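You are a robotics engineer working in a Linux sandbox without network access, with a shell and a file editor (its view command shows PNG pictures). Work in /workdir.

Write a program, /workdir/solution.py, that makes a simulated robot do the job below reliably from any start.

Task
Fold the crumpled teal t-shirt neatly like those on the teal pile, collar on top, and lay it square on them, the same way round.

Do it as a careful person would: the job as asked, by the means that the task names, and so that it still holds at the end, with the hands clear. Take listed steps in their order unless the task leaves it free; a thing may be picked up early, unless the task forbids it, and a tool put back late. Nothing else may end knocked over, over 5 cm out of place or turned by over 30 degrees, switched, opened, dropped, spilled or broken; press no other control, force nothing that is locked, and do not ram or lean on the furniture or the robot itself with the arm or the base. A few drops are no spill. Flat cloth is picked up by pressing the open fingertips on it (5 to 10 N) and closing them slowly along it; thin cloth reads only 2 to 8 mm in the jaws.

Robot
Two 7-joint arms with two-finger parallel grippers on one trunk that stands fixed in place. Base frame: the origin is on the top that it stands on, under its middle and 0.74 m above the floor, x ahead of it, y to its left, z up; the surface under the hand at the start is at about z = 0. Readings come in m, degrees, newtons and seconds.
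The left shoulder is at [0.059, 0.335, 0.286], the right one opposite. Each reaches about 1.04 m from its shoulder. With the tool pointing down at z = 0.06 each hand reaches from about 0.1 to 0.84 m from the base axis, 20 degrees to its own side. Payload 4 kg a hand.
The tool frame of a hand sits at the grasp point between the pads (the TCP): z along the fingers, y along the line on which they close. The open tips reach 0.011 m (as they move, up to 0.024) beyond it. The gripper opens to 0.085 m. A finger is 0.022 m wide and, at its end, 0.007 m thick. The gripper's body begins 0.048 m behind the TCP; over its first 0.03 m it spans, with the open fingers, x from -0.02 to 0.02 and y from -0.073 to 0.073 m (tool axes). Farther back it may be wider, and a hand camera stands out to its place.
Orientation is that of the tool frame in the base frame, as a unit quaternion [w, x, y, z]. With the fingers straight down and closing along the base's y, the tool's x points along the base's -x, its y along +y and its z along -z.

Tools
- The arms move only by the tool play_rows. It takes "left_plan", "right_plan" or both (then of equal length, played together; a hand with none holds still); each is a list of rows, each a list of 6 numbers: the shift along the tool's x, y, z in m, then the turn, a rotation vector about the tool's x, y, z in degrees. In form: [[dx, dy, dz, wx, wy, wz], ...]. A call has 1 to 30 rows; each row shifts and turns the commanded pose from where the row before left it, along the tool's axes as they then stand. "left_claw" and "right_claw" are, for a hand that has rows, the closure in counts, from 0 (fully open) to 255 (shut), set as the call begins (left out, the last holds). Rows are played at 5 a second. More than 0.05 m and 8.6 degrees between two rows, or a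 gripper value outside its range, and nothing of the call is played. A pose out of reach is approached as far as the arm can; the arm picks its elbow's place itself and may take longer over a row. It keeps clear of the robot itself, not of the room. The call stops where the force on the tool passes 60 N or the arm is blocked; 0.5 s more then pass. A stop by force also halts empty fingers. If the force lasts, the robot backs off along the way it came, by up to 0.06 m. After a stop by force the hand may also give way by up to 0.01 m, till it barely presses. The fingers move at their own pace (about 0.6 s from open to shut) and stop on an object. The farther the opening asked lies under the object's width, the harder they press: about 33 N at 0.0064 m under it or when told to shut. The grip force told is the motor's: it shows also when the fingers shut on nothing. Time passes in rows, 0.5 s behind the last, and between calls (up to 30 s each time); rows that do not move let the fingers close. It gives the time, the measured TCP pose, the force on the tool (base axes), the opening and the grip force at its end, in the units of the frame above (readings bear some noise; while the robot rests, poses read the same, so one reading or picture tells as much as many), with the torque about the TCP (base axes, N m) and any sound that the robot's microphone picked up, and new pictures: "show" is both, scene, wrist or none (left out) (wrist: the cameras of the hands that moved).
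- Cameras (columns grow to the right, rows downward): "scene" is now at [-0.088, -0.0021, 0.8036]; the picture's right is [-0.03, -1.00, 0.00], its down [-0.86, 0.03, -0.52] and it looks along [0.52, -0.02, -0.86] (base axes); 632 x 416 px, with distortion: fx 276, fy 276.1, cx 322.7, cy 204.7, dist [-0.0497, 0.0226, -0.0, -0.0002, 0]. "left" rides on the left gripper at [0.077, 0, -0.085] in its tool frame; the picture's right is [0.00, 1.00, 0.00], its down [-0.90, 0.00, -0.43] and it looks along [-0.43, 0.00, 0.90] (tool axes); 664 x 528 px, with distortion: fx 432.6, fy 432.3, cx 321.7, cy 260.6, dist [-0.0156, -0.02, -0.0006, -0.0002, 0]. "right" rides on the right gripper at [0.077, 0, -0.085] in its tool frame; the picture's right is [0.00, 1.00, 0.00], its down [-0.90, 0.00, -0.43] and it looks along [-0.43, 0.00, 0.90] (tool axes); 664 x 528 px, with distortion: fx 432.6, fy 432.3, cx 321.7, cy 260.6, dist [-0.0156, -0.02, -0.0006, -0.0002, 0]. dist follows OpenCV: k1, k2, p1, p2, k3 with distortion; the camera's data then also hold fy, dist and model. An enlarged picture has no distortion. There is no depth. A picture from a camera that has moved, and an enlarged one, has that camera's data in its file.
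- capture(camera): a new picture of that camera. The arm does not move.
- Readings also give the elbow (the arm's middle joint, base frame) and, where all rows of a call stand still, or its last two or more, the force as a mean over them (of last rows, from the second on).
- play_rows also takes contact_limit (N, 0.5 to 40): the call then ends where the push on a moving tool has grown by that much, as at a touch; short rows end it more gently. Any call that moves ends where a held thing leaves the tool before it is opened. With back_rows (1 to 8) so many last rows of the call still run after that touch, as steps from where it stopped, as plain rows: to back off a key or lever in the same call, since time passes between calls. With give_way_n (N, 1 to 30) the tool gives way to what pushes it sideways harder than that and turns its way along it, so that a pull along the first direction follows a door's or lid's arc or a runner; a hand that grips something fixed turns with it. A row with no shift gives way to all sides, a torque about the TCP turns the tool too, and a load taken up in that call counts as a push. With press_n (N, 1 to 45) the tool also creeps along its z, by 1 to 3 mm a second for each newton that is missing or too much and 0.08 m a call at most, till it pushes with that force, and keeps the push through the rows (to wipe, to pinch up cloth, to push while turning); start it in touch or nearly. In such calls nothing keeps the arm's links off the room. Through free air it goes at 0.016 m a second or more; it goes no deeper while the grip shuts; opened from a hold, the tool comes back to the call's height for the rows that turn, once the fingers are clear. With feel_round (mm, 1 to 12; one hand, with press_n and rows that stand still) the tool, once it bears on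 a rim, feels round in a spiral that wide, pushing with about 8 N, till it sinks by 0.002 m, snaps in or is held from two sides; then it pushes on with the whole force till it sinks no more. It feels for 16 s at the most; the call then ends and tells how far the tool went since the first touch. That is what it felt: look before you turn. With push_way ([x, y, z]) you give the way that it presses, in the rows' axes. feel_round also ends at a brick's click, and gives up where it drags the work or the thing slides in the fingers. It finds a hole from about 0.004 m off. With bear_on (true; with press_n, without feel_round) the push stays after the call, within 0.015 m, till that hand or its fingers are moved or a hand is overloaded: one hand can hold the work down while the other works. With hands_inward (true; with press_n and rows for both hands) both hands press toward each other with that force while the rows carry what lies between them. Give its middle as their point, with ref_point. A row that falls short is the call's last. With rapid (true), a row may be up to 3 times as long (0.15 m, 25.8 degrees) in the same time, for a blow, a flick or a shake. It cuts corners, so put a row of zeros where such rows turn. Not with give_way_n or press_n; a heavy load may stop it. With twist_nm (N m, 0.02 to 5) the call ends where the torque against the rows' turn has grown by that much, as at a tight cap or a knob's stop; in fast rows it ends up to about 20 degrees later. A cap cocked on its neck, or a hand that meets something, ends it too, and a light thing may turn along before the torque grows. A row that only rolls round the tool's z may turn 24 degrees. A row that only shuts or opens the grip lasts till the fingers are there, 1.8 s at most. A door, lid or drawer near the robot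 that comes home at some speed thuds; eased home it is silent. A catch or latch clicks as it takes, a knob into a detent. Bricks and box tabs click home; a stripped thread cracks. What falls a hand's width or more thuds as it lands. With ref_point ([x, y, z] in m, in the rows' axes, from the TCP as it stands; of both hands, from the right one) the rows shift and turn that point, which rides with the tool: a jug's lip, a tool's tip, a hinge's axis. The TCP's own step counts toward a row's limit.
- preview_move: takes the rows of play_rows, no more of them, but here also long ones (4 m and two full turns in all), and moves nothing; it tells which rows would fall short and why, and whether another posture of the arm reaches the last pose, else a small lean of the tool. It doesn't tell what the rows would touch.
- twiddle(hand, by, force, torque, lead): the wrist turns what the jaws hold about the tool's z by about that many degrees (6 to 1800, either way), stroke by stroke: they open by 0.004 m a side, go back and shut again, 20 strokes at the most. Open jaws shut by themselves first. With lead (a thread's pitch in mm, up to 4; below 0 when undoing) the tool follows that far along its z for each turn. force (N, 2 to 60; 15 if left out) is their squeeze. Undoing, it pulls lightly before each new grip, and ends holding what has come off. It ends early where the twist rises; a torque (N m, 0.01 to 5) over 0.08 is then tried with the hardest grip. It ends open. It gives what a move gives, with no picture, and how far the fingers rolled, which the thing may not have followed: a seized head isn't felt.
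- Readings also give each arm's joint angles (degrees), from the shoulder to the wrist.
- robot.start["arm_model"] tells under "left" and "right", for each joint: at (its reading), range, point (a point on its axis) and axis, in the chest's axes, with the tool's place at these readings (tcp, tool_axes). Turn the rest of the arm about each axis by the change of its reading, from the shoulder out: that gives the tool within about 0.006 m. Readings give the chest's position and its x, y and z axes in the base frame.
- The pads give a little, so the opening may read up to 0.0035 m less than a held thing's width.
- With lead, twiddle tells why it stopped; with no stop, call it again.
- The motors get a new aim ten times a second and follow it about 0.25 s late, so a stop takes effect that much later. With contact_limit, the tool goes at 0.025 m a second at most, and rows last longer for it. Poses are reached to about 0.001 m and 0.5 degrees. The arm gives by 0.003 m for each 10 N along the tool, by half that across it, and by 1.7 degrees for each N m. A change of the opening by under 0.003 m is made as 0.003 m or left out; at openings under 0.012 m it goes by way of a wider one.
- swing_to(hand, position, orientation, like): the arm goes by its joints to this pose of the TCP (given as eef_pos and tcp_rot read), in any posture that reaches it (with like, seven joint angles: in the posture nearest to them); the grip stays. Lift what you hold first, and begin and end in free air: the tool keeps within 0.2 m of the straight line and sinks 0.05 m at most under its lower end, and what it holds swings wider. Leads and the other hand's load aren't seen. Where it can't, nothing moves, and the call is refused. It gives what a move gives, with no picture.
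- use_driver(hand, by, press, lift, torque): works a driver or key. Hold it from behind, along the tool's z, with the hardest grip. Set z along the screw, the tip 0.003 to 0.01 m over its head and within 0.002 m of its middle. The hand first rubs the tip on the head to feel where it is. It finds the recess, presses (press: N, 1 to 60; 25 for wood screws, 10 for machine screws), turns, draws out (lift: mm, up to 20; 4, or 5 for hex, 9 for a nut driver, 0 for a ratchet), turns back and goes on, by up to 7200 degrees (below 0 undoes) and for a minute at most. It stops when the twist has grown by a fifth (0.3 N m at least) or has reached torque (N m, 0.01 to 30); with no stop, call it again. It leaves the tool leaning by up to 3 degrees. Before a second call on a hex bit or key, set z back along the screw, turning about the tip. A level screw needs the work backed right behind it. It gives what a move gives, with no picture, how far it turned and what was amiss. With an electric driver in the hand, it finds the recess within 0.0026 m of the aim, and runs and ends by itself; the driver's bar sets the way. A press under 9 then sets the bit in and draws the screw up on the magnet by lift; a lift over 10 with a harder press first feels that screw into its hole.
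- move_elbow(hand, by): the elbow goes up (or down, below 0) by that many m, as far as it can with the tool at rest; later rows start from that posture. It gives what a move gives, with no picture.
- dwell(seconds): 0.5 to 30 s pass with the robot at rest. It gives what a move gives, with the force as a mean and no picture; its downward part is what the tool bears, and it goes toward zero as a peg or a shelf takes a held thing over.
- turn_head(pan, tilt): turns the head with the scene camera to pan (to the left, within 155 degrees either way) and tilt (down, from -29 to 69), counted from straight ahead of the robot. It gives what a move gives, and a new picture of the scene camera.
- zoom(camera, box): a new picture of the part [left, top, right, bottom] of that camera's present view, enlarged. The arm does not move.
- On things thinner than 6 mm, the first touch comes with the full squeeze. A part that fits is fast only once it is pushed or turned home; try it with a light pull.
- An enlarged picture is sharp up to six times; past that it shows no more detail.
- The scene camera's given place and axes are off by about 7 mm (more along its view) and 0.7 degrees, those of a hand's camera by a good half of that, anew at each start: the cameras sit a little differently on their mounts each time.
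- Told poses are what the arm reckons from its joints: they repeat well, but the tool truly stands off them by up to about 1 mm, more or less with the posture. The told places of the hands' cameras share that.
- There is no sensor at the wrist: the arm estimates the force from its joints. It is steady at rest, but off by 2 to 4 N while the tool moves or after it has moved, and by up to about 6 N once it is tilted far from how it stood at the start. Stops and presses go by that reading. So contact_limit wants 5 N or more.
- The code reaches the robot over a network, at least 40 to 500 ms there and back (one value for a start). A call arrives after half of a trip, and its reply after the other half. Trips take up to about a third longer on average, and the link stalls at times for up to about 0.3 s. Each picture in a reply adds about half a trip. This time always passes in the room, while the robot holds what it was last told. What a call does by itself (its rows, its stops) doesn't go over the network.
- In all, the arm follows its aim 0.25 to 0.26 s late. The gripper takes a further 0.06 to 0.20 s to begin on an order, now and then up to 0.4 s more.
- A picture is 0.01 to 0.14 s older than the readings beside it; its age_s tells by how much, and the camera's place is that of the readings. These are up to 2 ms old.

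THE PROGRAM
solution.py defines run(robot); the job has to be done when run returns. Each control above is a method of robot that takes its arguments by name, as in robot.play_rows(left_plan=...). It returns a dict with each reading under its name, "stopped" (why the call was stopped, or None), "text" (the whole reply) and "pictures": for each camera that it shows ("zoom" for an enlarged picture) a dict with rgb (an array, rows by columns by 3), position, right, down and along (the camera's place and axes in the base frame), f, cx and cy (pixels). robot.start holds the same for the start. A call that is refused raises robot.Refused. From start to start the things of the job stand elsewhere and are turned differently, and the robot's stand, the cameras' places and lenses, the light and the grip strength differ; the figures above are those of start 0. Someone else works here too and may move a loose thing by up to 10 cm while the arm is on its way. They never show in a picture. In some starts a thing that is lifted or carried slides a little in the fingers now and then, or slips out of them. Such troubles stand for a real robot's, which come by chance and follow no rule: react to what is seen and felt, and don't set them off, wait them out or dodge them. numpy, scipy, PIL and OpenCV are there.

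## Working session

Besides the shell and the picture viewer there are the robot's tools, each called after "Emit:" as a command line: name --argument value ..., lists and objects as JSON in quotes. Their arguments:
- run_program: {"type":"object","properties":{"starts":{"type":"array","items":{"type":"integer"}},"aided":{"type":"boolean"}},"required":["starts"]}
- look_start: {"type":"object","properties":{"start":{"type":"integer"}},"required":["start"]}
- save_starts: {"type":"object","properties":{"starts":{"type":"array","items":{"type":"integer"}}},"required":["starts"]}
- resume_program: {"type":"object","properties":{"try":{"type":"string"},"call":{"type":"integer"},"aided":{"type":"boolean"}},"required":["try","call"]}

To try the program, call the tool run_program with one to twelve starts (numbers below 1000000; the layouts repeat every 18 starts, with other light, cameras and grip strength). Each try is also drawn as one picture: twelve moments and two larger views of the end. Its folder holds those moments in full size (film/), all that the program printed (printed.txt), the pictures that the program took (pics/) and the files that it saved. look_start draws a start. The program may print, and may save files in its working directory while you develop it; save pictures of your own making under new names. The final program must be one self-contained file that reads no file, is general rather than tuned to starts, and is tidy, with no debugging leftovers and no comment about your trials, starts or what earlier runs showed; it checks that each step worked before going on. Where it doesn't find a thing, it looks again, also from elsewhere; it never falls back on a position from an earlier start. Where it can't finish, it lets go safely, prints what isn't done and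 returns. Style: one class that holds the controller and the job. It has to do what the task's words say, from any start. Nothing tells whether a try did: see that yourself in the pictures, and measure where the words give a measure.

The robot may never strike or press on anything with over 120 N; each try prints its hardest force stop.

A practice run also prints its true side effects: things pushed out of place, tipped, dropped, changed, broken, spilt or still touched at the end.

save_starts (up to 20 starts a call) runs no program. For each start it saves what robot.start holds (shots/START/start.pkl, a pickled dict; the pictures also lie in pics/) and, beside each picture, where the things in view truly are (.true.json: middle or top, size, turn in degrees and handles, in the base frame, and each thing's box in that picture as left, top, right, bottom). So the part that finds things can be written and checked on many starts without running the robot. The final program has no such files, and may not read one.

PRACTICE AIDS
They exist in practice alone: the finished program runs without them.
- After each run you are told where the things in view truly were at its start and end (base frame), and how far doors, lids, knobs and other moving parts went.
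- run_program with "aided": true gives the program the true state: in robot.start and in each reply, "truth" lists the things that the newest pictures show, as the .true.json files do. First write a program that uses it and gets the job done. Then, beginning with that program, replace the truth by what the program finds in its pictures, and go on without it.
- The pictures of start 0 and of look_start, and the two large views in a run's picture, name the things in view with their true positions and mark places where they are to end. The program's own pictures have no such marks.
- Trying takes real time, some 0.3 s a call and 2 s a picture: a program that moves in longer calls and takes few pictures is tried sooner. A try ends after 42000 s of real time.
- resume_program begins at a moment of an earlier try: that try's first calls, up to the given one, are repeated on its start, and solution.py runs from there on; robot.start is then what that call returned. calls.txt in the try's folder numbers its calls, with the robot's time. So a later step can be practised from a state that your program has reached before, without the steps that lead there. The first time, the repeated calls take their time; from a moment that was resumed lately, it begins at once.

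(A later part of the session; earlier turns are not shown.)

```bash
cd /workdir; ls; ls dev runs; cat dev/lib.py; cat dev/cam.py; cat dev/kin.py; cat dev/mont.py; cat dev/mk.sh
```

```text
__pycache__
dev
pics
runs
shots
solution.py
start0
dev:
cam.py
e1.py
e2.py
e3.py
e4.py
kin.py
lib.py
mk.sh
mont.py
pick.py
t_cal.py

runs:
002_start0
003_start0
003_start18
003_start36
003_start54
004_start0
004_start108
004_start126
004_start18
004_start36
004_start54
004_start72
004_start90
005_start0
005_start13
005_start15
005_start2
005_start4
import time, pickle, json
import numpy as np, cv2
from scipy.spatial.transform import Rotation as Rot, Slerp
np.set_printoptions(precision=4, suppress=True, linewidth=200)
HANDS=('left','right')
import builtins
_log=None
def print(*a):
    global _log
    if _log is None: _log=open('log.txt','a',buffering=1)
    builtins.print(*a,file=_log)
def q2R(q): return Rot.from_quat([q[1],q[2],q[3],q[0]]).as_matrix()
def R2q(R):
    q=Rot.from_matrix(R).as_quat(); return [float(q[3]),float(q[0]),float(q[1]),float(q[2])]
def down(yaw=0,tilt=0,tdir=0):
    """fingers down; yaw about z; tilt: fingers lean toward direction tdir"""
    R=Rot.from_euler('z',yaw,degrees=True).as_matrix()@np.diag([-1.,1,-1])
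    a=np.radians(tdir)
    return Rot.from_rotvec(np.radians(tilt)*np.array([np.sin(a),-np.cos(a),0])).as_matrix()@R
class B:
    def __init__(s,robot):
        s.r=robot; s.last=robot.start; s.n=0; s.t0=time.time()
    def pos(s,h): return np.array(s.last[h+'_eef_pos'],float)
    def rot(s,h): return q2R(s.last[h+'_tcp_rot'])
    def up(s,r,tag=''):
        if 'left_eef_pos' in r: s.last=r
        l=s.last
        s.n+=1
        print(f"{s.n}[{tag}] t={l['t']} w={time.time()-s.t0:.0f} stop={str(r.get('stopped'))[:40]} ",*[f"{h[0]}: {np.array(l[h+'_eef_pos'])} F{np.array(l[h+'_wrist_force'])} o={l[h+'_opening']} g={l[h+'_grasp_force']}" for h in HANDS])
        for ln in r['text'].split('\n'):
            if 'reach' in ln or 'sound' in ln or 'heard' in ln or 'short' in ln: print('     !',ln[:200])
        for t in r.get('truth') or []:
            if t['name']=='teal t-shirt': print('     truth',t['own_corners'],'neck',t['neck'],'open',t['lies_open'],'c',t['centre'],'top',t['top_z']); s.truth=t
        return r
    def rows(s,poses):
        out=[]
        for (p0,R0),(p1,R1) in zip(poses[:-1],poses[1:]):
            out.append([float(v) for v in np.r_[R0.T@(p1-p0),np.degrees(Rot.from_matrix(R0.T@R1).as_rotvec())]])
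        return out
    def path(s,left=None,right=None,step=0.045,turn=8,hold=0,tag='',**kw):
        """left/right: lists of (p,R) waypoints (same length)"""
        W={h:w for h,w in (('left',left),('right',right)) if w is not None}
        P={h:[(s.pos(h),s.rot(h))] for h in W}
        for k in range(len(next(iter(W.values())))):
            n=1;T={}
            for h in W:
                p0,R0=P[h][-1]; p1,R1=W[h][k]
                p1=p0 if p1 is None else np.array(p1,float); R1=R0 if R1 is None else R1
                rv=Rot.from_matrix(R0.T@R1).as_rotvec(); T[h]=(p0,R0,p1,rv)
                n=max(n,int(np.ceil(np.linalg.norm(p1-p0)/step-1e-6)),int(np.ceil(np.degrees(np.linalg.norm(rv))/turn-1e-6)))
            for h in W:
                p0,R0,p1,rv=T[h]
                for i in range(1,n+1): P[h].append((p0+(p1-p0)*i/n,R0@Rot.from_rotvec(rv*i/n).as_matrix()))
        rows={h:s.rows(P[h])+[[0.]*6]*hold for h in W}
        N=len(next(iter(rows.values())))
        for a in range(0,N,30):
            k=dict(kw)
            if a+30<N: k.pop('show',None)
            r=s.up(s.r.play_rows(**{h+'_plan':rows[h][a:a+30] for h in W},**k),tag)
            if r['stopped']: break
        return r
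    def go(s,left=None,right=None,**kw):
        return s.path(None if left is None else [left],None if right is None else [right],**kw)
    def still(s,hands,n=3,tag='',**kw):
        return s.up(s.r.play_rows(**{h+'_plan':[[0.]*6]*n for h in hands},**kw),tag)
    def claw(s,hands,v,n=3,**kw):
        return s.still(hands,n,tag=f'claw{v}',**{h+'_claw':v for h in hands},**kw)
    def cap(s,c):
        return s.up(s.r.capture(camera=c),'cap '+c)['pictures'][c]
    def head(s,pan,tilt): return s.up(s.r.turn_head(pan=pan,tilt=tilt),'head')['pictures']['scene']
    def tr(s): 
        t=s.truth; c=np.array(t['own_corners']); return dict(HA=c[0],HB=c[1],SB=c[2],SA=c[3],N=np.array(t['neck']),C=np.array(t['centre']))
    def zoom(s,box=(-0.0,0.62,-0.38,0.38),tag=''):
        c=s.scene; P=np.array([[x,y,0] for x in box[:2] for y in box[2:]])-c['position']
        u=c['cx']+c['f']*(P@c['right'])/(P@c['along']); v=c['cy']+c['f']*(P@c['down'])/(P@c['along'])
        b=[int(max(0,u.min())),int(max(0,v.min())),int(min(631,u.max())),int(min(415,v.max()))]
        return s.up(s.r.zoom(camera='scene',box=b),'zoom '+tag)['pictures']['zoom']
    def yaw(s,h,a):
        """a: closing direction in degrees -> tool yaw within the hand's range"""
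        y=(a-90)%180
        return (y if y<170 else y-180) if h=='left' else (y-180 if y>10 else y)
    def pinch(s,G,w=0.045,z=0.021,tag='pinch'):
        c=int(255*(1-w/0.0855))
        W={}
        for h,(p,a) in G.items():
            R=down(s.yaw(h,a)); p0=s.pos(h); Rm=Rot.from_matrix([s.rot(h),R]).mean().as_matrix()
            W[h]=[([(p[0]+p0[0])/2,(p[1]+p0[1])/2,max(0.12,(p0[2]+0.1)/2)],down((s.yaw(h,a)+s.cyaw(h))/2)),([p[0],p[1],0.09],R),([p[0],p[1],z+0.02],R),([p[0],p[1],z+0.005],R),([p[0],p[1],z],R)]
        s.path(**W,**{h+'_claw':c for h in G},tag=tag+' down')
        s.claw(list(G),255,n=1,show='wrist')
    def cyaw(s,h):
        y=s.rot(h)[:,1]; a=np.degrees(np.arctan2(-y[0],y[1]))
        return (a+60)%360-60 if h=='left' else (a-60)%360-300
    def release(s,hs,w=0.04):
        s.claw(hs,int(255*(1-w/0.0855)),n=1)
        s.path(**{h:[(s.pos(h)+[0,0,0.1],None)] for h in hs},tag='up')
    def park(s,hs=HANDS):
        s.path(**{h:[([0.36,0.36 if h=='left' else -0.36,0.36],down(45 if h=='left' else -45))] for h in hs},tag='park')
def ang(v): return float(np.degrees(np.arctan2(v[1],v[0])))
def unit(v): v=np.array(v,float); return v/np.linalg.norm(v)
import os,re
def start_no():
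    return int(re.findall(r'start(\d+)',os.getcwd())[-1])
import numpy as np, cv2, json, pickle
from PIL import Image
def load(path):
    d=json.load(open(path[:-4]+'.json')); d={k:(np.array(v,float) if isinstance(v,list) else v) for k,v in d.items()}
    d['rgb']=np.array(Image.open(path).convert('RGB')); return d
def project(c,P):
    Q=np.asarray(P,float)-c['position']; z=Q@c['along']; z=np.where(z<1e-3,np.nan,z)
    x=Q@c['right']/z; y=Q@c['down']/z
    k1,k2,p1,p2,k3=c.get('dist',np.zeros(5)); r=x*x+y*y; k=1+k1*r+k2*r*r+k3*r**3
    k=np.where(r>2.5,np.nan,k)
    return np.stack([c['cx']+c['f']*(x*k+2*p1*x*y+p2*(r+2*x*x)),c['cy']+c.get('fy',c['f'])*(y*k+p1*(r+2*y*y)+2*p2*x*y)],-1)
def top(c,x0,x1,y0,y1,res,z=0.):
    xs=np.arange(x1,x0,-res); ys=np.arange(y1,y0,-res)
    X,Y=np.meshgrid(xs,ys,indexing='ij'); uv=np.nan_to_num(project(c,np.stack([X,Y,X*0+z],-1)),nan=-99).astype(np.float32)
    return cv2.remap(c['rgb'],uv[...,0],uv[...,1],cv2.INTER_LINEAR)
import numpy as np, pickle
from scipy.spatial.transform import Rotation as Rot
class Arm:
    def __init__(s,m,chest=np.array([0,0,0.2858])):
        s.at=np.radians(m['at']); s.lim=np.radians(m['range']); s.pt=np.array(m['point'])+chest; s.ax=np.array(m['axis']); s.ax/=np.linalg.norm(s.ax,axis=1)[:,None]
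        s.tcp=np.array(m['tcp'])+chest; s.R=np.array(m['tool_axes']).T
    def fk(s,q):
        R=np.eye(3);t=np.zeros(3);P=[];A=[]
        for i in range(7):
            P.append(R@s.pt[i]+t);A.append(R@s.ax[i])
            Ri=Rot.from_rotvec(s.ax[i]*(q[i]-s.at[i])).as_matrix()
            t=t+R@(s.pt[i]-Ri@s.pt[i]);R=R@Ri
        return R@s.tcp+t,R@s.R,np.array(P),np.array(A)
    def ik(s,q,p,R,it=30):
        q=q.copy()
        for _ in range(it):
            p0,R0,P,A=s.fk(q)
            e=np.r_[p-p0,0.3*Rot.from_matrix(R@R0.T).as_rotvec()]
            if np.linalg.norm(e)<1e-4: break
            J=np.vstack([np.cross(A,p0-P).T,0.3*A.T])
            dq=J.T@np.linalg.solve(J@J.T+1e-4*np.eye(6),e)
            q=np.clip(q+np.clip(dq,-.2,.2),s.lim[:,0],s.lim[:,1])
        return q,np.linalg.norm(e)
import sys,glob,os
from PIL import Image, ImageDraw
def mont(files,cols,out,w=None,crop=None):
    ims=[]
    for f in files:
        im=Image.open(f).convert('RGB')
        if crop: im=im.crop(crop)
        if w: im=im.resize((w,int(im.height*w/im.width)),Image.LANCZOS)
        ImageDraw.Draw(im).text((3,3),'/'.join(p for p in f.split('/')[-3:] if p not in('pics','runs')),fill=(255,255,0))
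        ims.append(im)
    W=max(i.width for i in ims);H=max(i.height for i in ims)
    M=Image.new('RGB',(W*cols,H*((len(ims)+cols-1)//cols)))
    for k,im in enumerate(ims): M.paste(im,((k%cols)*W,(k//cols)*H))
    M.save(out)
if __name__=='__main__':
    cols=int(sys.argv[1]); w=int(sys.argv[2]); a=sys.argv[3:]; crop=None
    if a[0].startswith('crop='): crop=tuple(int(v) for v in a[0][5:].split(',')); a=a[1:]
    mont(a,cols,'/workdir/pics/m.png',w,crop)
#!/bin/bash
cd /workdir/dev; cat lib.py "$@" > ../solution.py; date
```

```bash
cd /workdir; cat dev/e3.py; echo ------; cat dev/e4.py; echo -----; cat dev/t_cal.py; ls runs/004_start0 runs/004_start0/pics | head -120
```

```text
def lay2(b,d,way,H=0.42,L=0.36,x0=0.33,stretch=True):
    yl,yr=b.cyaw('left'),b.cyaw('right')
    def P(x,z,d,t=0): return dict(left=([x,d/2,z],down(b.ly,t,-20)),right=([x,-d/2,z],down(b.ry,t,20)))
    def path(ps,**k): return b.path(left=[p['left'] for p in ps],right=[p['right'] for p in ps],**k)
    pl,pr=b.pos('left'),b.pos('right'); d0=min(d,np.linalg.norm(pl-pr))
    path([dict(left=(pl+[0,0,0.15],None),right=(pr+[0,0,0.15],None)),P(x0,H,d0,10)],tag='lift')
    if stretch:
        p=P(x0,H,d+0.1,10); b.go(**p,contact_limit=5,step=0.01,tag='stretch')
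        d=np.linalg.norm(b.pos('left')-b.pos('right'))-0.015; print('span',d)
    b.head(0,45)
    xs=x0-way*L/2
    path([P(xs-way*0.03,H-0.03,d,5),P(xs,L-0.01,d),P(xs+way*0.12,L-0.08,d),P(xs+way*(L-0.04),0.10,d),P(xs+way*(L+0.01),0.035,d)],tag='lay')
    b.release(HANDS); b.park(); b.scene=b.head(0,62); b.zoom(tag='laid')
def two(b,pa,pb,ca,cb,inset=0.02,across=True):
    if pa[1]<pb[1]: pa,pb,ca,cb=pb,pa,cb,ca
    G={}
    for h,p,c in (('left',pa,ca),('right',pb,cb)):
        u=unit((c-p)[:2]); G[h]=(p[:2]+inset*u,ang(pa-pb)+(90 if across else 0))
    b.pinch(G)
    b.ly=90*round(b.cyaw('left')/90); b.ry=90*round(b.cyaw('right')/90)
def run(robot):
    b=B(robot); k=start_no()//18
    b.scene=b.head(0,62); b.park(['left'])
    b.pinch({'right':([0.288,0.108],20)})
    b.path(right=[([0.30,0.10,0.25],down(-80,10,60)),([0.33,0.18,0.5],down(-90,30,60)),([0.33,0.18,0.43],down(-90,20,60)),([0.33,0.0,0.28],down(-90,10,60)),([0.33,-0.22,0.05],down(-90))],tag='line')
    b.zoom(tag='line'); T=b.tr()
    tgt={0:'SB',1:'SB',2:'HB',3:'HB',4:'HA',5:'SB',6:'SB',7:'HB'}[k]
    u=unit((T['C']-T[tgt])[:2])
    b.pinch({'left':(T[tgt][:2]+0.02*u,90 if k in (6,7) else 0)})
    b.ly=90*round(b.cyaw('left')/90); b.ry=-90
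    lay2(b,0.25 if k==4 else 0.33 if k==5 else 0.38,1 if k%2==0 else -1,stretch=k!=5,L=0.3 if tgt!='HB' else 0.25)
    T=b.tr()
    if k in (0,3,5):
        two(b,T['HA'],T['HB'],T['C'],T['C'],inset=0.025,across=k!=5); lay2(b,0.22,1 if k!=3 else -1)
    elif k in (1,6):
        two(b,(T['N']+T['SA'])/2,(T['N']+T['SB'])/2,T['C'],T['C'],inset=0.0,across=k==1); lay2(b,0.2,1 if k==1 else -1)
    elif k in (2,7):
        two(b,T['SA'],T['SB'],T['C'],T['C']); lay2(b,0.38,-1,L=0.3)
    else:
        two(b,T['HB'],T['SB'],T['C'],T['C']); lay2(b,0.25,-1)
    b.go(right=([0.43,0.0,0.42],down(0,25,180)),right_claw=0,show='wrist')
------
def pose(x,y,z,az,lx=0,ly=0):
    R=Rot.from_rotvec(np.radians([ly,-lx,0])).as_matrix()@down(az-180)
    return ([x,y,z],R)
def seq(a,b,n=4): return [pose(*(np.array(a,float)+(np.array(b,float)-np.array(a,float))*i/n)) for i in range(1,n+1)]
def run(robot):
    b=B(robot); rec=[]
    cur={'left':[*b.pos('left'),-180,0,0],'right':[*b.pos('right'),180,0,0]}
    def mv(show='none',**t):
        k={} if show=='none' else dict(show=show)
        r=b.path(**{h:seq(cur[h],t[h]) for h in t},**k); cur.update(t)
        rec.append((t,{k:v for k,v in r.items() if k!='pictures'}))
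    b.scene=b.head(0,62)
    mv(left=[0.42,0.22,0.36,-60,0,0],right=[0.42,-0.22,0.36,60,0,0],show='wrist')
    mv(left=[0.42,0.22,0.36,0,15,0],right=[0.42,-0.22,0.36,0,15,0],show='wrist')
    mv(left=[0.36,0.26,0.36,60,0,0],right=[0.36,-0.26,0.36,-60,0,0],show='both')
    b.zoom(); b.zoom((0.05,0.55,0,0.6)); b.zoom((0.05,0.55,-0.6,0.0))
    if start_no()==0:
        mv(left=[0.3,0.16,0.3,0,-25,0],right=[0.3,-0.2,0.3,0,0,0],show='both')
        mv(left=[0.42,0.12,0.35,60,-10,-45],right=[0.25,-0.15,0.25,0,0,0],show='both')
        mv(left=[0.36,0.26,0.36,60,0,0],right=[0.36,-0.26,0.36,-60,0,0])
        mv(left=[0.13,0.15,0.43,0,0,0],right=[0.13,-0.15,0.43,0,0,0],show='scene')
        mv(left=[0.11,0.15,0.08,0,-5,15],right=[0.11,-0.15,0.08,0,-5,-15],show='scene')
        mv(left=[0.52,0.15,0.15,0,0,0],right=[0.52,-0.15,0.15,0,0,0],show='scene')
        mv(left=[0.45,0.1,0.2,0,0,0],right=[0.16,0.0,0.2,60,0,0],show='scene')
        mv(left=[0.45,0.2,0.12,0,0,0],right=[0.17,0.17,0.12,60,0,0],show='scene')
        mv(left=[0.45,0.3,0.3,0,0,0],right=[0.25,-0.1,0.3,0,0,0])
    b.head(80,45); b.head(-80,45); b.head(150,50)
    pickle.dump(rec,open('rec.pkl','wb'))
-----
from cam import *
import glob,sys
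def hp(c):
    im=top(c,-0.05,0.65,-0.6,0.6,0.0015).astype(np.float32)+2
    g=np.log(im[...,1]+im[...,2]); wood=(np.log(im[...,1]/im[...,2])>0.15)&(im[...,0]>im[...,1]*1.05)&(im[...,1]>70)
    wood=cv2.erode(wood.astype(np.uint8),np.ones((13,13)))
    h=cv2.GaussianBlur(g,(0,0),1.2)-cv2.GaussianBlur(g,(0,0),5)
    return h*wood,wood
for s in (0,13,4):
    fs=sorted(glob.glob(f'../runs/005_start{s}/pics/*.png'))
    z=load([f for f in fs if 'zoom' in f][0]); hz,mz=hp(z)
    for f in [f for f in fs if 'left' in f or 'right' in f][:6]:
        hw,mw=hp(load(f)); out=[]
        for r in range(30,hz.shape[0]-90,40):
            for q in range(30,hz.shape[1]-90,40):
                if mw[r:r+60,q:q+60].mean()<0.9 or mz[r:r+60,q:q+60].mean()<0.8: continue
                m=cv2.matchTemplate(hz[r-28:r+88,q-28:q+88],hw[r:r+60,q:q+60],cv2.TM_CCOEFF_NORMED)
                _,v,_,(j,i)=cv2.minMaxLoc(m); out.append((v,(i-28)*1.5,(j-28)*1.5))
        o=np.array(out)
        if len(o): print(s,f[-13:],len(o),'ncc',np.percentile(o[:,0],[10,50,90]).round(2),'dx',np.percentile(o[:,1],[10,25,50,75,90]),'dy',np.percentile(o[:,2],[10,50,90]))
runs/004_start0:
calls.txt
film
film.png
log.txt
pics
printed.txt
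solution.py

runs/004_start0/pics:
000_left.json
000_left.png
000_right.json
000_right.png
000_scene.json
000_scene.png
001_scene.json
001_scene.png
005_right.json
005_right.png
008_zoom.json
008_zoom.png
010_left.json
010_left.png
015_scene.json
015_scene.png
021_scene.json
021_scene.png
022_zoom.json
022_zoom.png
025_left.json
025_left.png
025_right.json
025_right.png
030_scene.json
030_scene.png
036_scene.json
036_scene.png
037_zoom.json
037_zoom.png
038_right.json
038_right.png
```

```bash
cd /workdir/runs; python3 ../dev/mont.py 4 480 004_start{0,18,36,54,72,90,108,126}/pics/0{2,3}*_zoom.png; ls 004_start{0,18,36,54,72,90,108,126}/pics/0{2,3,4}*_zoom.png 2>/dev/null; cat 004_start0/log.txt | cut -c1-260
```

```text
004_start0/pics/022_zoom.png
004_start0/pics/037_zoom.png
004_start108/pics/022_zoom.png
004_start108/pics/035_zoom.png
004_start126/pics/022_zoom.png
004_start126/pics/037_zoom.png
004_start18/pics/023_zoom.png
004_start18/pics/037_zoom.png
004_start36/pics/023_zoom.png
004_start36/pics/038_zoom.png
004_start54/pics/023_zoom.png
004_start54/pics/038_zoom.png
004_start72/pics/022_zoom.png
004_start72/pics/036_zoom.png
004_start90/pics/021_zoom.png
004_start90/pics/036_zoom.png
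1[head] t=1.1 w=3 stop=None  l: [0.3956 0.2349 0.3258] F[ 0.1  0.2 -0.1] o=0.0852 g=0.1 r: [ 0.4529 -0.0781  0.3292] F[-0.2  0.2  0.5] o=0.0852 g=0.0
     truth [[0.344, 0.029, 0.001], [0.37, -0.033, 0.001], [0.387, -0.071, 0.005], [0.305, 0.101, 0.001]] neck [0.346, -0.094, 0.001] open 0.23 c [0.361, 0.02, 0.026] top 0.073
2[park] t=3.2 w=7 stop=None  l: [0.3601 0.3602 0.3602] F[ 1.8 -1.2  0. ] o=0.0852 g=0.1 r: [ 0.4529 -0.0781  0.3292] F[-0.4  0.1  0.6] o=0.0852 g=0.0
     truth [[0.344, 0.029, 0.001], [0.37, -0.033, 0.001], [0.387, -0.071, 0.005], [0.305, 0.101, 0.001]] neck [0.346, -0.094, 0.001] open 0.23 c [0.361, 0.02, 0.026] top 0.073
3[pinch down] t=6.6 w=28 stop=None  l: [0.36   0.3603 0.3603] F[ 2.1 -1.3  0. ] o=0.0852 g=0.0 r: [0.2895 0.1095 0.0248] F[0.3 1.  7.3] o=0.046 g=1.2
     truth [[0.344, 0.029, 0.001], [0.37, -0.033, 0.001], [0.387, -0.071, 0.006], [0.299, 0.101, 0.001]] neck [0.346, -0.094, 0.002] open 0.24 c [0.361, 0.02, 0.025] top 0.073
4[claw255] t=8.3 w=69 stop=None  l: [0.36   0.3603 0.3602] F[ 1.9 -1.3  0. ] o=0.0852 g=0.0 r: [0.2904 0.1108 0.0276] F[ 1.1  1.3 10.5] o=0.0044 g=33.0
     truth [[0.344, 0.029, 0.001], [0.37, -0.033, 0.001], [0.387, -0.071, 0.006], [0.295, 0.095, 0.0]] neck [0.345, -0.093, 0.001] open 0.23 c [0.36, 0.021, 0.025] top 0.072
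5[line] t=14.4 w=197 stop=None  l: [0.36   0.3603 0.3603] F[ 1.2 -1.4  0. ] o=0.0852 g=0.0 r: [ 0.328  -0.2228  0.0462] F[1.  2.7 1. ] o=0.004 g=32.8
     truth [[0.353, 0.014, 0.021], [0.446, 0.131, 0.003], [0.25, 0.122, 0.008], [0.327, -0.239, 0.018]] neck [0.321, -0.068, 0.025] open 0.44 c [0.326, -0.057, 0.012] top 0.049
6[zoom line] t=14.4 w=201 stop=None  l: [0.36   0.3603 0.3603] F[ 1.2 -1.4  0. ] o=0.0852 g=0.0 r: [ 0.328  -0.2228  0.0462] F[1.  2.7 1. ] o=0.004 g=32.8
     truth [[0.353, 0.014, 0.021], [0.446, 0.131, 0.003], [0.25, 0.122, 0.008], [0.327, -0.239, 0.018]] neck [0.321, -0.068, 0.024] open 0.44 c [0.326, -0.057, 0.012] top 0.049
7[pinch down] t=18.1 w=270 stop=None  l: [0.2573 0.1047 0.0237] F[-0.7  0.8 10. ] o=0.046 g=1.6 r: [ 0.3282 -0.2223  0.0465] F[ 1.3  3.3 -0.1] o=0.004 g=33.0
     truth [[0.353, 0.014, 0.021], [0.446, 0.131, 0.003], [0.25, 0.123, 0.004], [0.327, -0.238, 0.018]] neck [0.321, -0.068, 0.024] open 0.44 c [0.326, -0.057, 0.012] top 0.049
8[claw255] t=19.9 w=322 stop=None  l: [0.2581 0.1031 0.026 ] F[ 1.8  0.9 17.2] o=0.0036 g=32.9 r: [ 0.3282 -0.2223  0.0465] F[1.3 3.4 0. ] o=0.004 g=32.4
     truth [[0.353, 0.014, 0.021], [0.446, 0.131, 0.003], [0.257, 0.119, 0.01], [0.327, -0.238, 0.018]] neck [0.321, -0.069, 0.023] open 0.43 c [0.326, -0.057, 0.012] top 0.049
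9[lift] t=22.8 w=392 stop=None  l: [0.333  0.1639 0.4138] F[-1.3 -0.6 -1.4] o=0.0036 g=33.2 r: [ 0.3305 -0.1672  0.4199] F[0.7 0.4 0. ] o=0.004 g=32.8
     truth [[0.411, -0.216, 0.123], [0.354, 0.079, 0.076], [0.335, 0.179, 0.397], [0.334, -0.181, 0.39]] neck [0.365, -0.024, 0.303] open 0.21 c [0.34, -0.047, 0.286] top 0.422
10[stretch] t=25.7 w=473 stop=stopped in row 6 (right hand): the force  l: [0.3309 0.211  0.418 ] F[-1.5 -2.9 -2.2] o=0.0036 g=32.6 r: [ 0.3304 -0.2122  0.4194] F[1.1 4.8 0.3] o=0.004 g=33.1
     truth [[0.354, -0.201, 0.118], [0.335, 0.095, 0.105], [0.333, 0.226, 0.402], [0.334, -0.223, 0.388]] neck [0.364, -0.022, 0.37] open 0.17 c [0.338, -0.041, 0.314] top 0.422
span 0.40820261105054634
11[head] t=27.0 w=519 stop=None  l: [0.3308 0.2112 0.418 ] F[-1.5 -3.  -2.1] o=0.0036 g=32.4 r: [ 0.3304 -0.2121  0.4194] F[1.2 4.8 0.3] o=0.004 g=32.9
     truth [[0.355, -0.201, 0.119], [0.337, 0.096, 0.105], [0.333, 0.226, 0.402], [0.334, -0.223, 0.388]] neck [0.365, -0.022, 0.371] open 0.17 c [0.339, -0.04, 0.314] top 0.422
12[lay] t=31.5 w=652 stop=None  l: [0.4889 0.2041 0.0349] F[-0.7 -2.6 -0.6] o=0.0036 g=32.3 r: [ 0.4915 -0.207   0.0363] F[-0.7  5.1  2.5] o=0.004 g=33.1
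     truth [[0.239, -0.225, 0.002], [0.208, 0.083, 0.01], [0.488, 0.22, 0.019], [0.49, -0.221, 0.006]] neck [0.493, -0.021, 0.002] open 0.66 c [0.416, -0.046, 0.008] top 0.039
13[claw135] t=32.7 w=683 stop=None  l: [0.4887 0.2043 0.0347] F[ 0.8 -1.2 -0.7] o=0.0396 g=0.1 r: [ 0.4908 -0.2076  0.0354] F[0.2 2.3 0.2] o=0.04 g=0.1
     truth [[0.236, -0.226, 0.002], [0.214, 0.085, 0.01], [0.486, 0.2, 0.012], [0.48, -0.222, 0.019]] neck [0.499, -0.029, 0.002] open 0.67 c [0.413, -0.053, 0.008] top 0.037
14[up] t=34.0 w=700 stop=None  l: [0.4894 0.2047 0.135 ] F[-0.4 -1.3 -1.5] o=0.0396 g=0.2 r: [ 0.4906 -0.2073  0.1361] F[-0.4  1.2  0.3] o=0.04 g=0.1
     truth [[0.236, -0.226, 0.002], [0.214, 0.085, 0.01], [0.486, 0.2, 0.013], [0.484, -0.234, 0.019]] neck [0.499, -0.029, 0.002] open 0.67 c [0.413, -0.053, 0.007] top 0.03
15[park] t=36.8 w=704 stop=None  l: [0.3608 0.3589 0.3604] F[ 0.2 -0.2 -2.4] o=0.0396 g=0.0 r: [ 0.3612 -0.3593  0.3591] F[ 0.1  0.8 -0.5] o=0.04 g=0.0
     truth [[0.236, -0.226, 0.002], [0.214, 0.085, 0.01], [0.486, 0.2, 0.013], [0.484, -0.234, 0.019]] neck [0.499, -0.029, 0.002] open 0.67 c [0.413, -0.053, 0.007] top 0.03
16[head] t=38.1 w=708 stop=None  l: [0.3608 0.3589 0.3603] F[ 0.1 -0.3 -2.4] o=0.0396 g=0.2 r: [ 0.3612 -0.3593  0.3598] F[-0.5  1.1 -1.2] o=0.04 g=0.0
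     truth [[0.236, -0.226, 0.002], [0.214, 0.085, 0.01], [0.486, 0.2, 0.013], [0.484, -0.234, 0.019]] neck [0.499, -0.029, 0.002] open 0.67 c [0.413, -0.053, 0.007] top 0.03
17[zoom laid] t=38.1 w=709 stop=None  l: [0.3608 0.3589 0.3603] F[ 0.1 -0.3 -2.4] o=0.0396 g=0.2 r: [ 0.3612 -0.3593  0.3598] F[-0.5  1.1 -1.2] o=0.04 g=0.0
     truth [[0.236, -0.226, 0.002], [0.214, 0.085, 0.01], [0.486, 0.2, 0.013], [0.484, -0.234, 0.019]] neck [0.499, -0.029, 0.002] open 0.67 c [0.413, -0.053, 0.007] top 0.03
18[pinch down] t=45.7 w=743 stop=None  l: [0.2358 0.071  0.0235] F[-0.7  2.1  7. ] o=0.0452 g=1.3 r: [ 0.2561 -0.2074  0.0234] F[0.3 0.8 7.9] o=0.0456 g=1.4
     truth [[0.244, -0.226, 0.005], [0.216, 0.089, 0.006], [0.486, 0.2, 0.013], [0.484, -0.234, 0.019]] neck [0.499, -0.029, 0.002] open 0.67 c [0.413, -0.053, 0.007] top 0.03
19[claw255] t=51.4 w=905 stop=None  l: [0.2377 0.07   0.0262] F[ 2.   0.4 11.1] o=0.0068 g=4.5 r: [ 0.2576 -0.207   0.0261] F[ 2.6 -0.1 13.6] o=0.0036 g=33.1
     truth [[0.258, -0.22, 0.014], [0.234, 0.089, 0.006], [0.485, 0.205, 0.012], [0.477, -0.232, 0.019]] neck [0.502, -0.027, 0.002] open 0.64 c [0.406, -0.051, 0.008] top 0.028
20[lift] t=55.0 w=1031 stop=None  l: [0.3316 0.1098 0.4138] F[-0.2 -0.2 -1.2] o=0.0036 g=32.5 r: [ 0.3289 -0.1108  0.4126] F[0.3 1.8 0.5] o=0.0032 g=32.6
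     truth [[0.33, -0.123, 0.4], [0.334, 0.128, 0.392], [0.324, 0.16, 0.071], [0.308, -0.142, 0.079]] neck [0.362, 0.025, 0.002] open 0.17 c [0.339, 0.009, 0.192] top 0.411
21[stretch] t=57.9 w=1120 stop=stopped in row 6 (right hand): the force  l: [0.3295 0.1547 0.4199] F[ 0.1 -2.2 -1.6] o=0.0036 g=33.1 r: [ 0.3299 -0.1543  0.4199] F[0.8 5.1 0.7] o=0.0032 g=32.7
     truth [[0.331, -0.167, 0.407], [0.332, 0.173, 0.398], [0.303, 0.177, 0.075], [0.326, -0.17, 0.084]] neck [0.336, 0.019, 0.015] open 0.12 c [0.338, 0.008, 0.207] top 0.417
span 0.2940002588995679
22[head] t=59.2 w=1163 stop=None  l: [0.3294 0.1548 0.42  ] F[ 0.1 -2.2 -1.6] o=0.0036 g=32.2 r: [ 0.3299 -0.1543  0.4199] F[0.9 5.4 0.9] o=0.0032 g=32.5
     truth [[0.331, -0.167, 0.407], [0.332, 0.173, 0.398], [0.301, 0.174, 0.075], [0.325, -0.169, 0.084]] neck [0.335, 0.02, 0.015] open 0.12 c [0.338, 0.008, 0.207] top 0.417
23[lay] t=63.7 w=1298 stop=None  l: [0.5208 0.1482 0.0341] F[-1.1 -1.2 -0.4] o=0.0036 g=33.1 r: [ 0.5205 -0.1501  0.0355] F[-1.   3.5  0.4] o=0.0032 g=33.1
     truth [[0.52, -0.164, 0.023], [0.52, 0.168, 0.014], [0.21, 0.163, 0.019], [0.209, -0.197, 0.007]] neck [0.185, 0.026, 0.002] open 0.82 c [0.339, 0.007, 0.006] top 0.032
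24[claw135] t=65.6 w=1348 stop=None  l: [0.5205 0.1483 0.0337] F[-0.5  1.1 -0.8] o=0.0396 g=0.0 r: [ 0.5205 -0.1505  0.0353] F[-0.4  1.6  1.3] o=0.0404 g=0.0
     truth [[0.524, -0.155, 0.032], [0.518, 0.128, 0.02], [0.213, 0.164, 0.019], [0.21, -0.197, 0.007]] neck [0.185, 0.026, 0.002] open 0.88 c [0.341, 0.005, 0.005] top 0.032
25[up] t=67.0 w=1385 stop=None  l: [0.5202 0.1486 0.1342] F[ 0.4  0.9 -0.9] o=0.0396 g=0.1 r: [ 0.5205 -0.1494  0.136 ] F[1.2 1.5 1. ] o=0.0404 g=0.1
     truth [[0.546, -0.158, 0.017], [0.553, 0.134, 0.023], [0.213, 0.164, 0.019], [0.21, -0.197, 0.007]] neck [0.185, 0.026, 0.002] open 0.9 c [0.342, 0.005, 0.004] top 0.024
26[park] t=69.2 w=1393 stop=None  l: [0.3604 0.3609 0.3601] F[ 0.7  0.7 -1. ] o=0.0396 g=0.1 r: [ 0.3598 -0.3602  0.3606] F[ 0.6  2.8 -0.5] o=0.0404 g=0.1
     truth [[0.546, -0.158, 0.017], [0.554, 0.134, 0.023], [0.213, 0.164, 0.019], [0.21, -0.197, 0.007]] neck [0.185, 0.026, 0.002] open 0.9 c [0.342, 0.005, 0.004] top 0.024
27[head] t=70.5 w=1397 stop=None  l: [0.3607 0.3609 0.3592] F[ 1.8  0.9 -0.7] o=0.0396 g=0.0 r: [ 0.3602 -0.3601  0.3603] F[ 0.4  1.3 -0.3] o=0.0404 g=0.1
     truth [[0.546, -0.158, 0.017], [0.554, 0.134, 0.023], [0.213, 0.164, 0.019], [0.21, -0.197, 0.007]] neck [0.185, 0.026, 0.002] open 0.9 c [0.342, 0.005, 0.004] top 0.024
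28[zoom laid] t=70.5 w=1399 stop=None  l: [0.3607 0.3609 0.3592] F[ 1.8  0.9 -0.7] o=0.0396 g=0.0 r: [ 0.3602 -0.3601  0.3603] F[ 0.4  1.3 -0.3] o=0.0404 g=0.1
     truth [[0.546, -0.158, 0.017], [0.554, 0.134, 0.023], [0.213, 0.164, 0.019], [0.21, -0.197, 0.007]] neck [0.185, 0.026, 0.002] open 0.9 c [0.342, 0.005, 0.004] top 0.024
29[] t=74.6 w=1410 stop=None  l: [0.3606 0.3609 0.3592] F[ 1.6  1.  -0.6] o=0.0396 g=0.0 r: [ 0.4176 -0.0582  0.4104] F[1.  1.  0.7] o=0.0852 g=0.0
     ! right hand out of reach, approached as far as the arm can: row 8 (row 8: joint 6 at its end (1 is at the shoulder); short by 0.018 m and 3.0 degrees)
     truth [[0.546, -0.158, 0.017], [0.554, 0.134, 0.023], [0.213, 0.164, 0.019], [0.21, -0.197, 0.007]] neck [0.185, 0.026, 0.002] open 0.9 c [0.342, 0.005, 0.004] top 0.024
```

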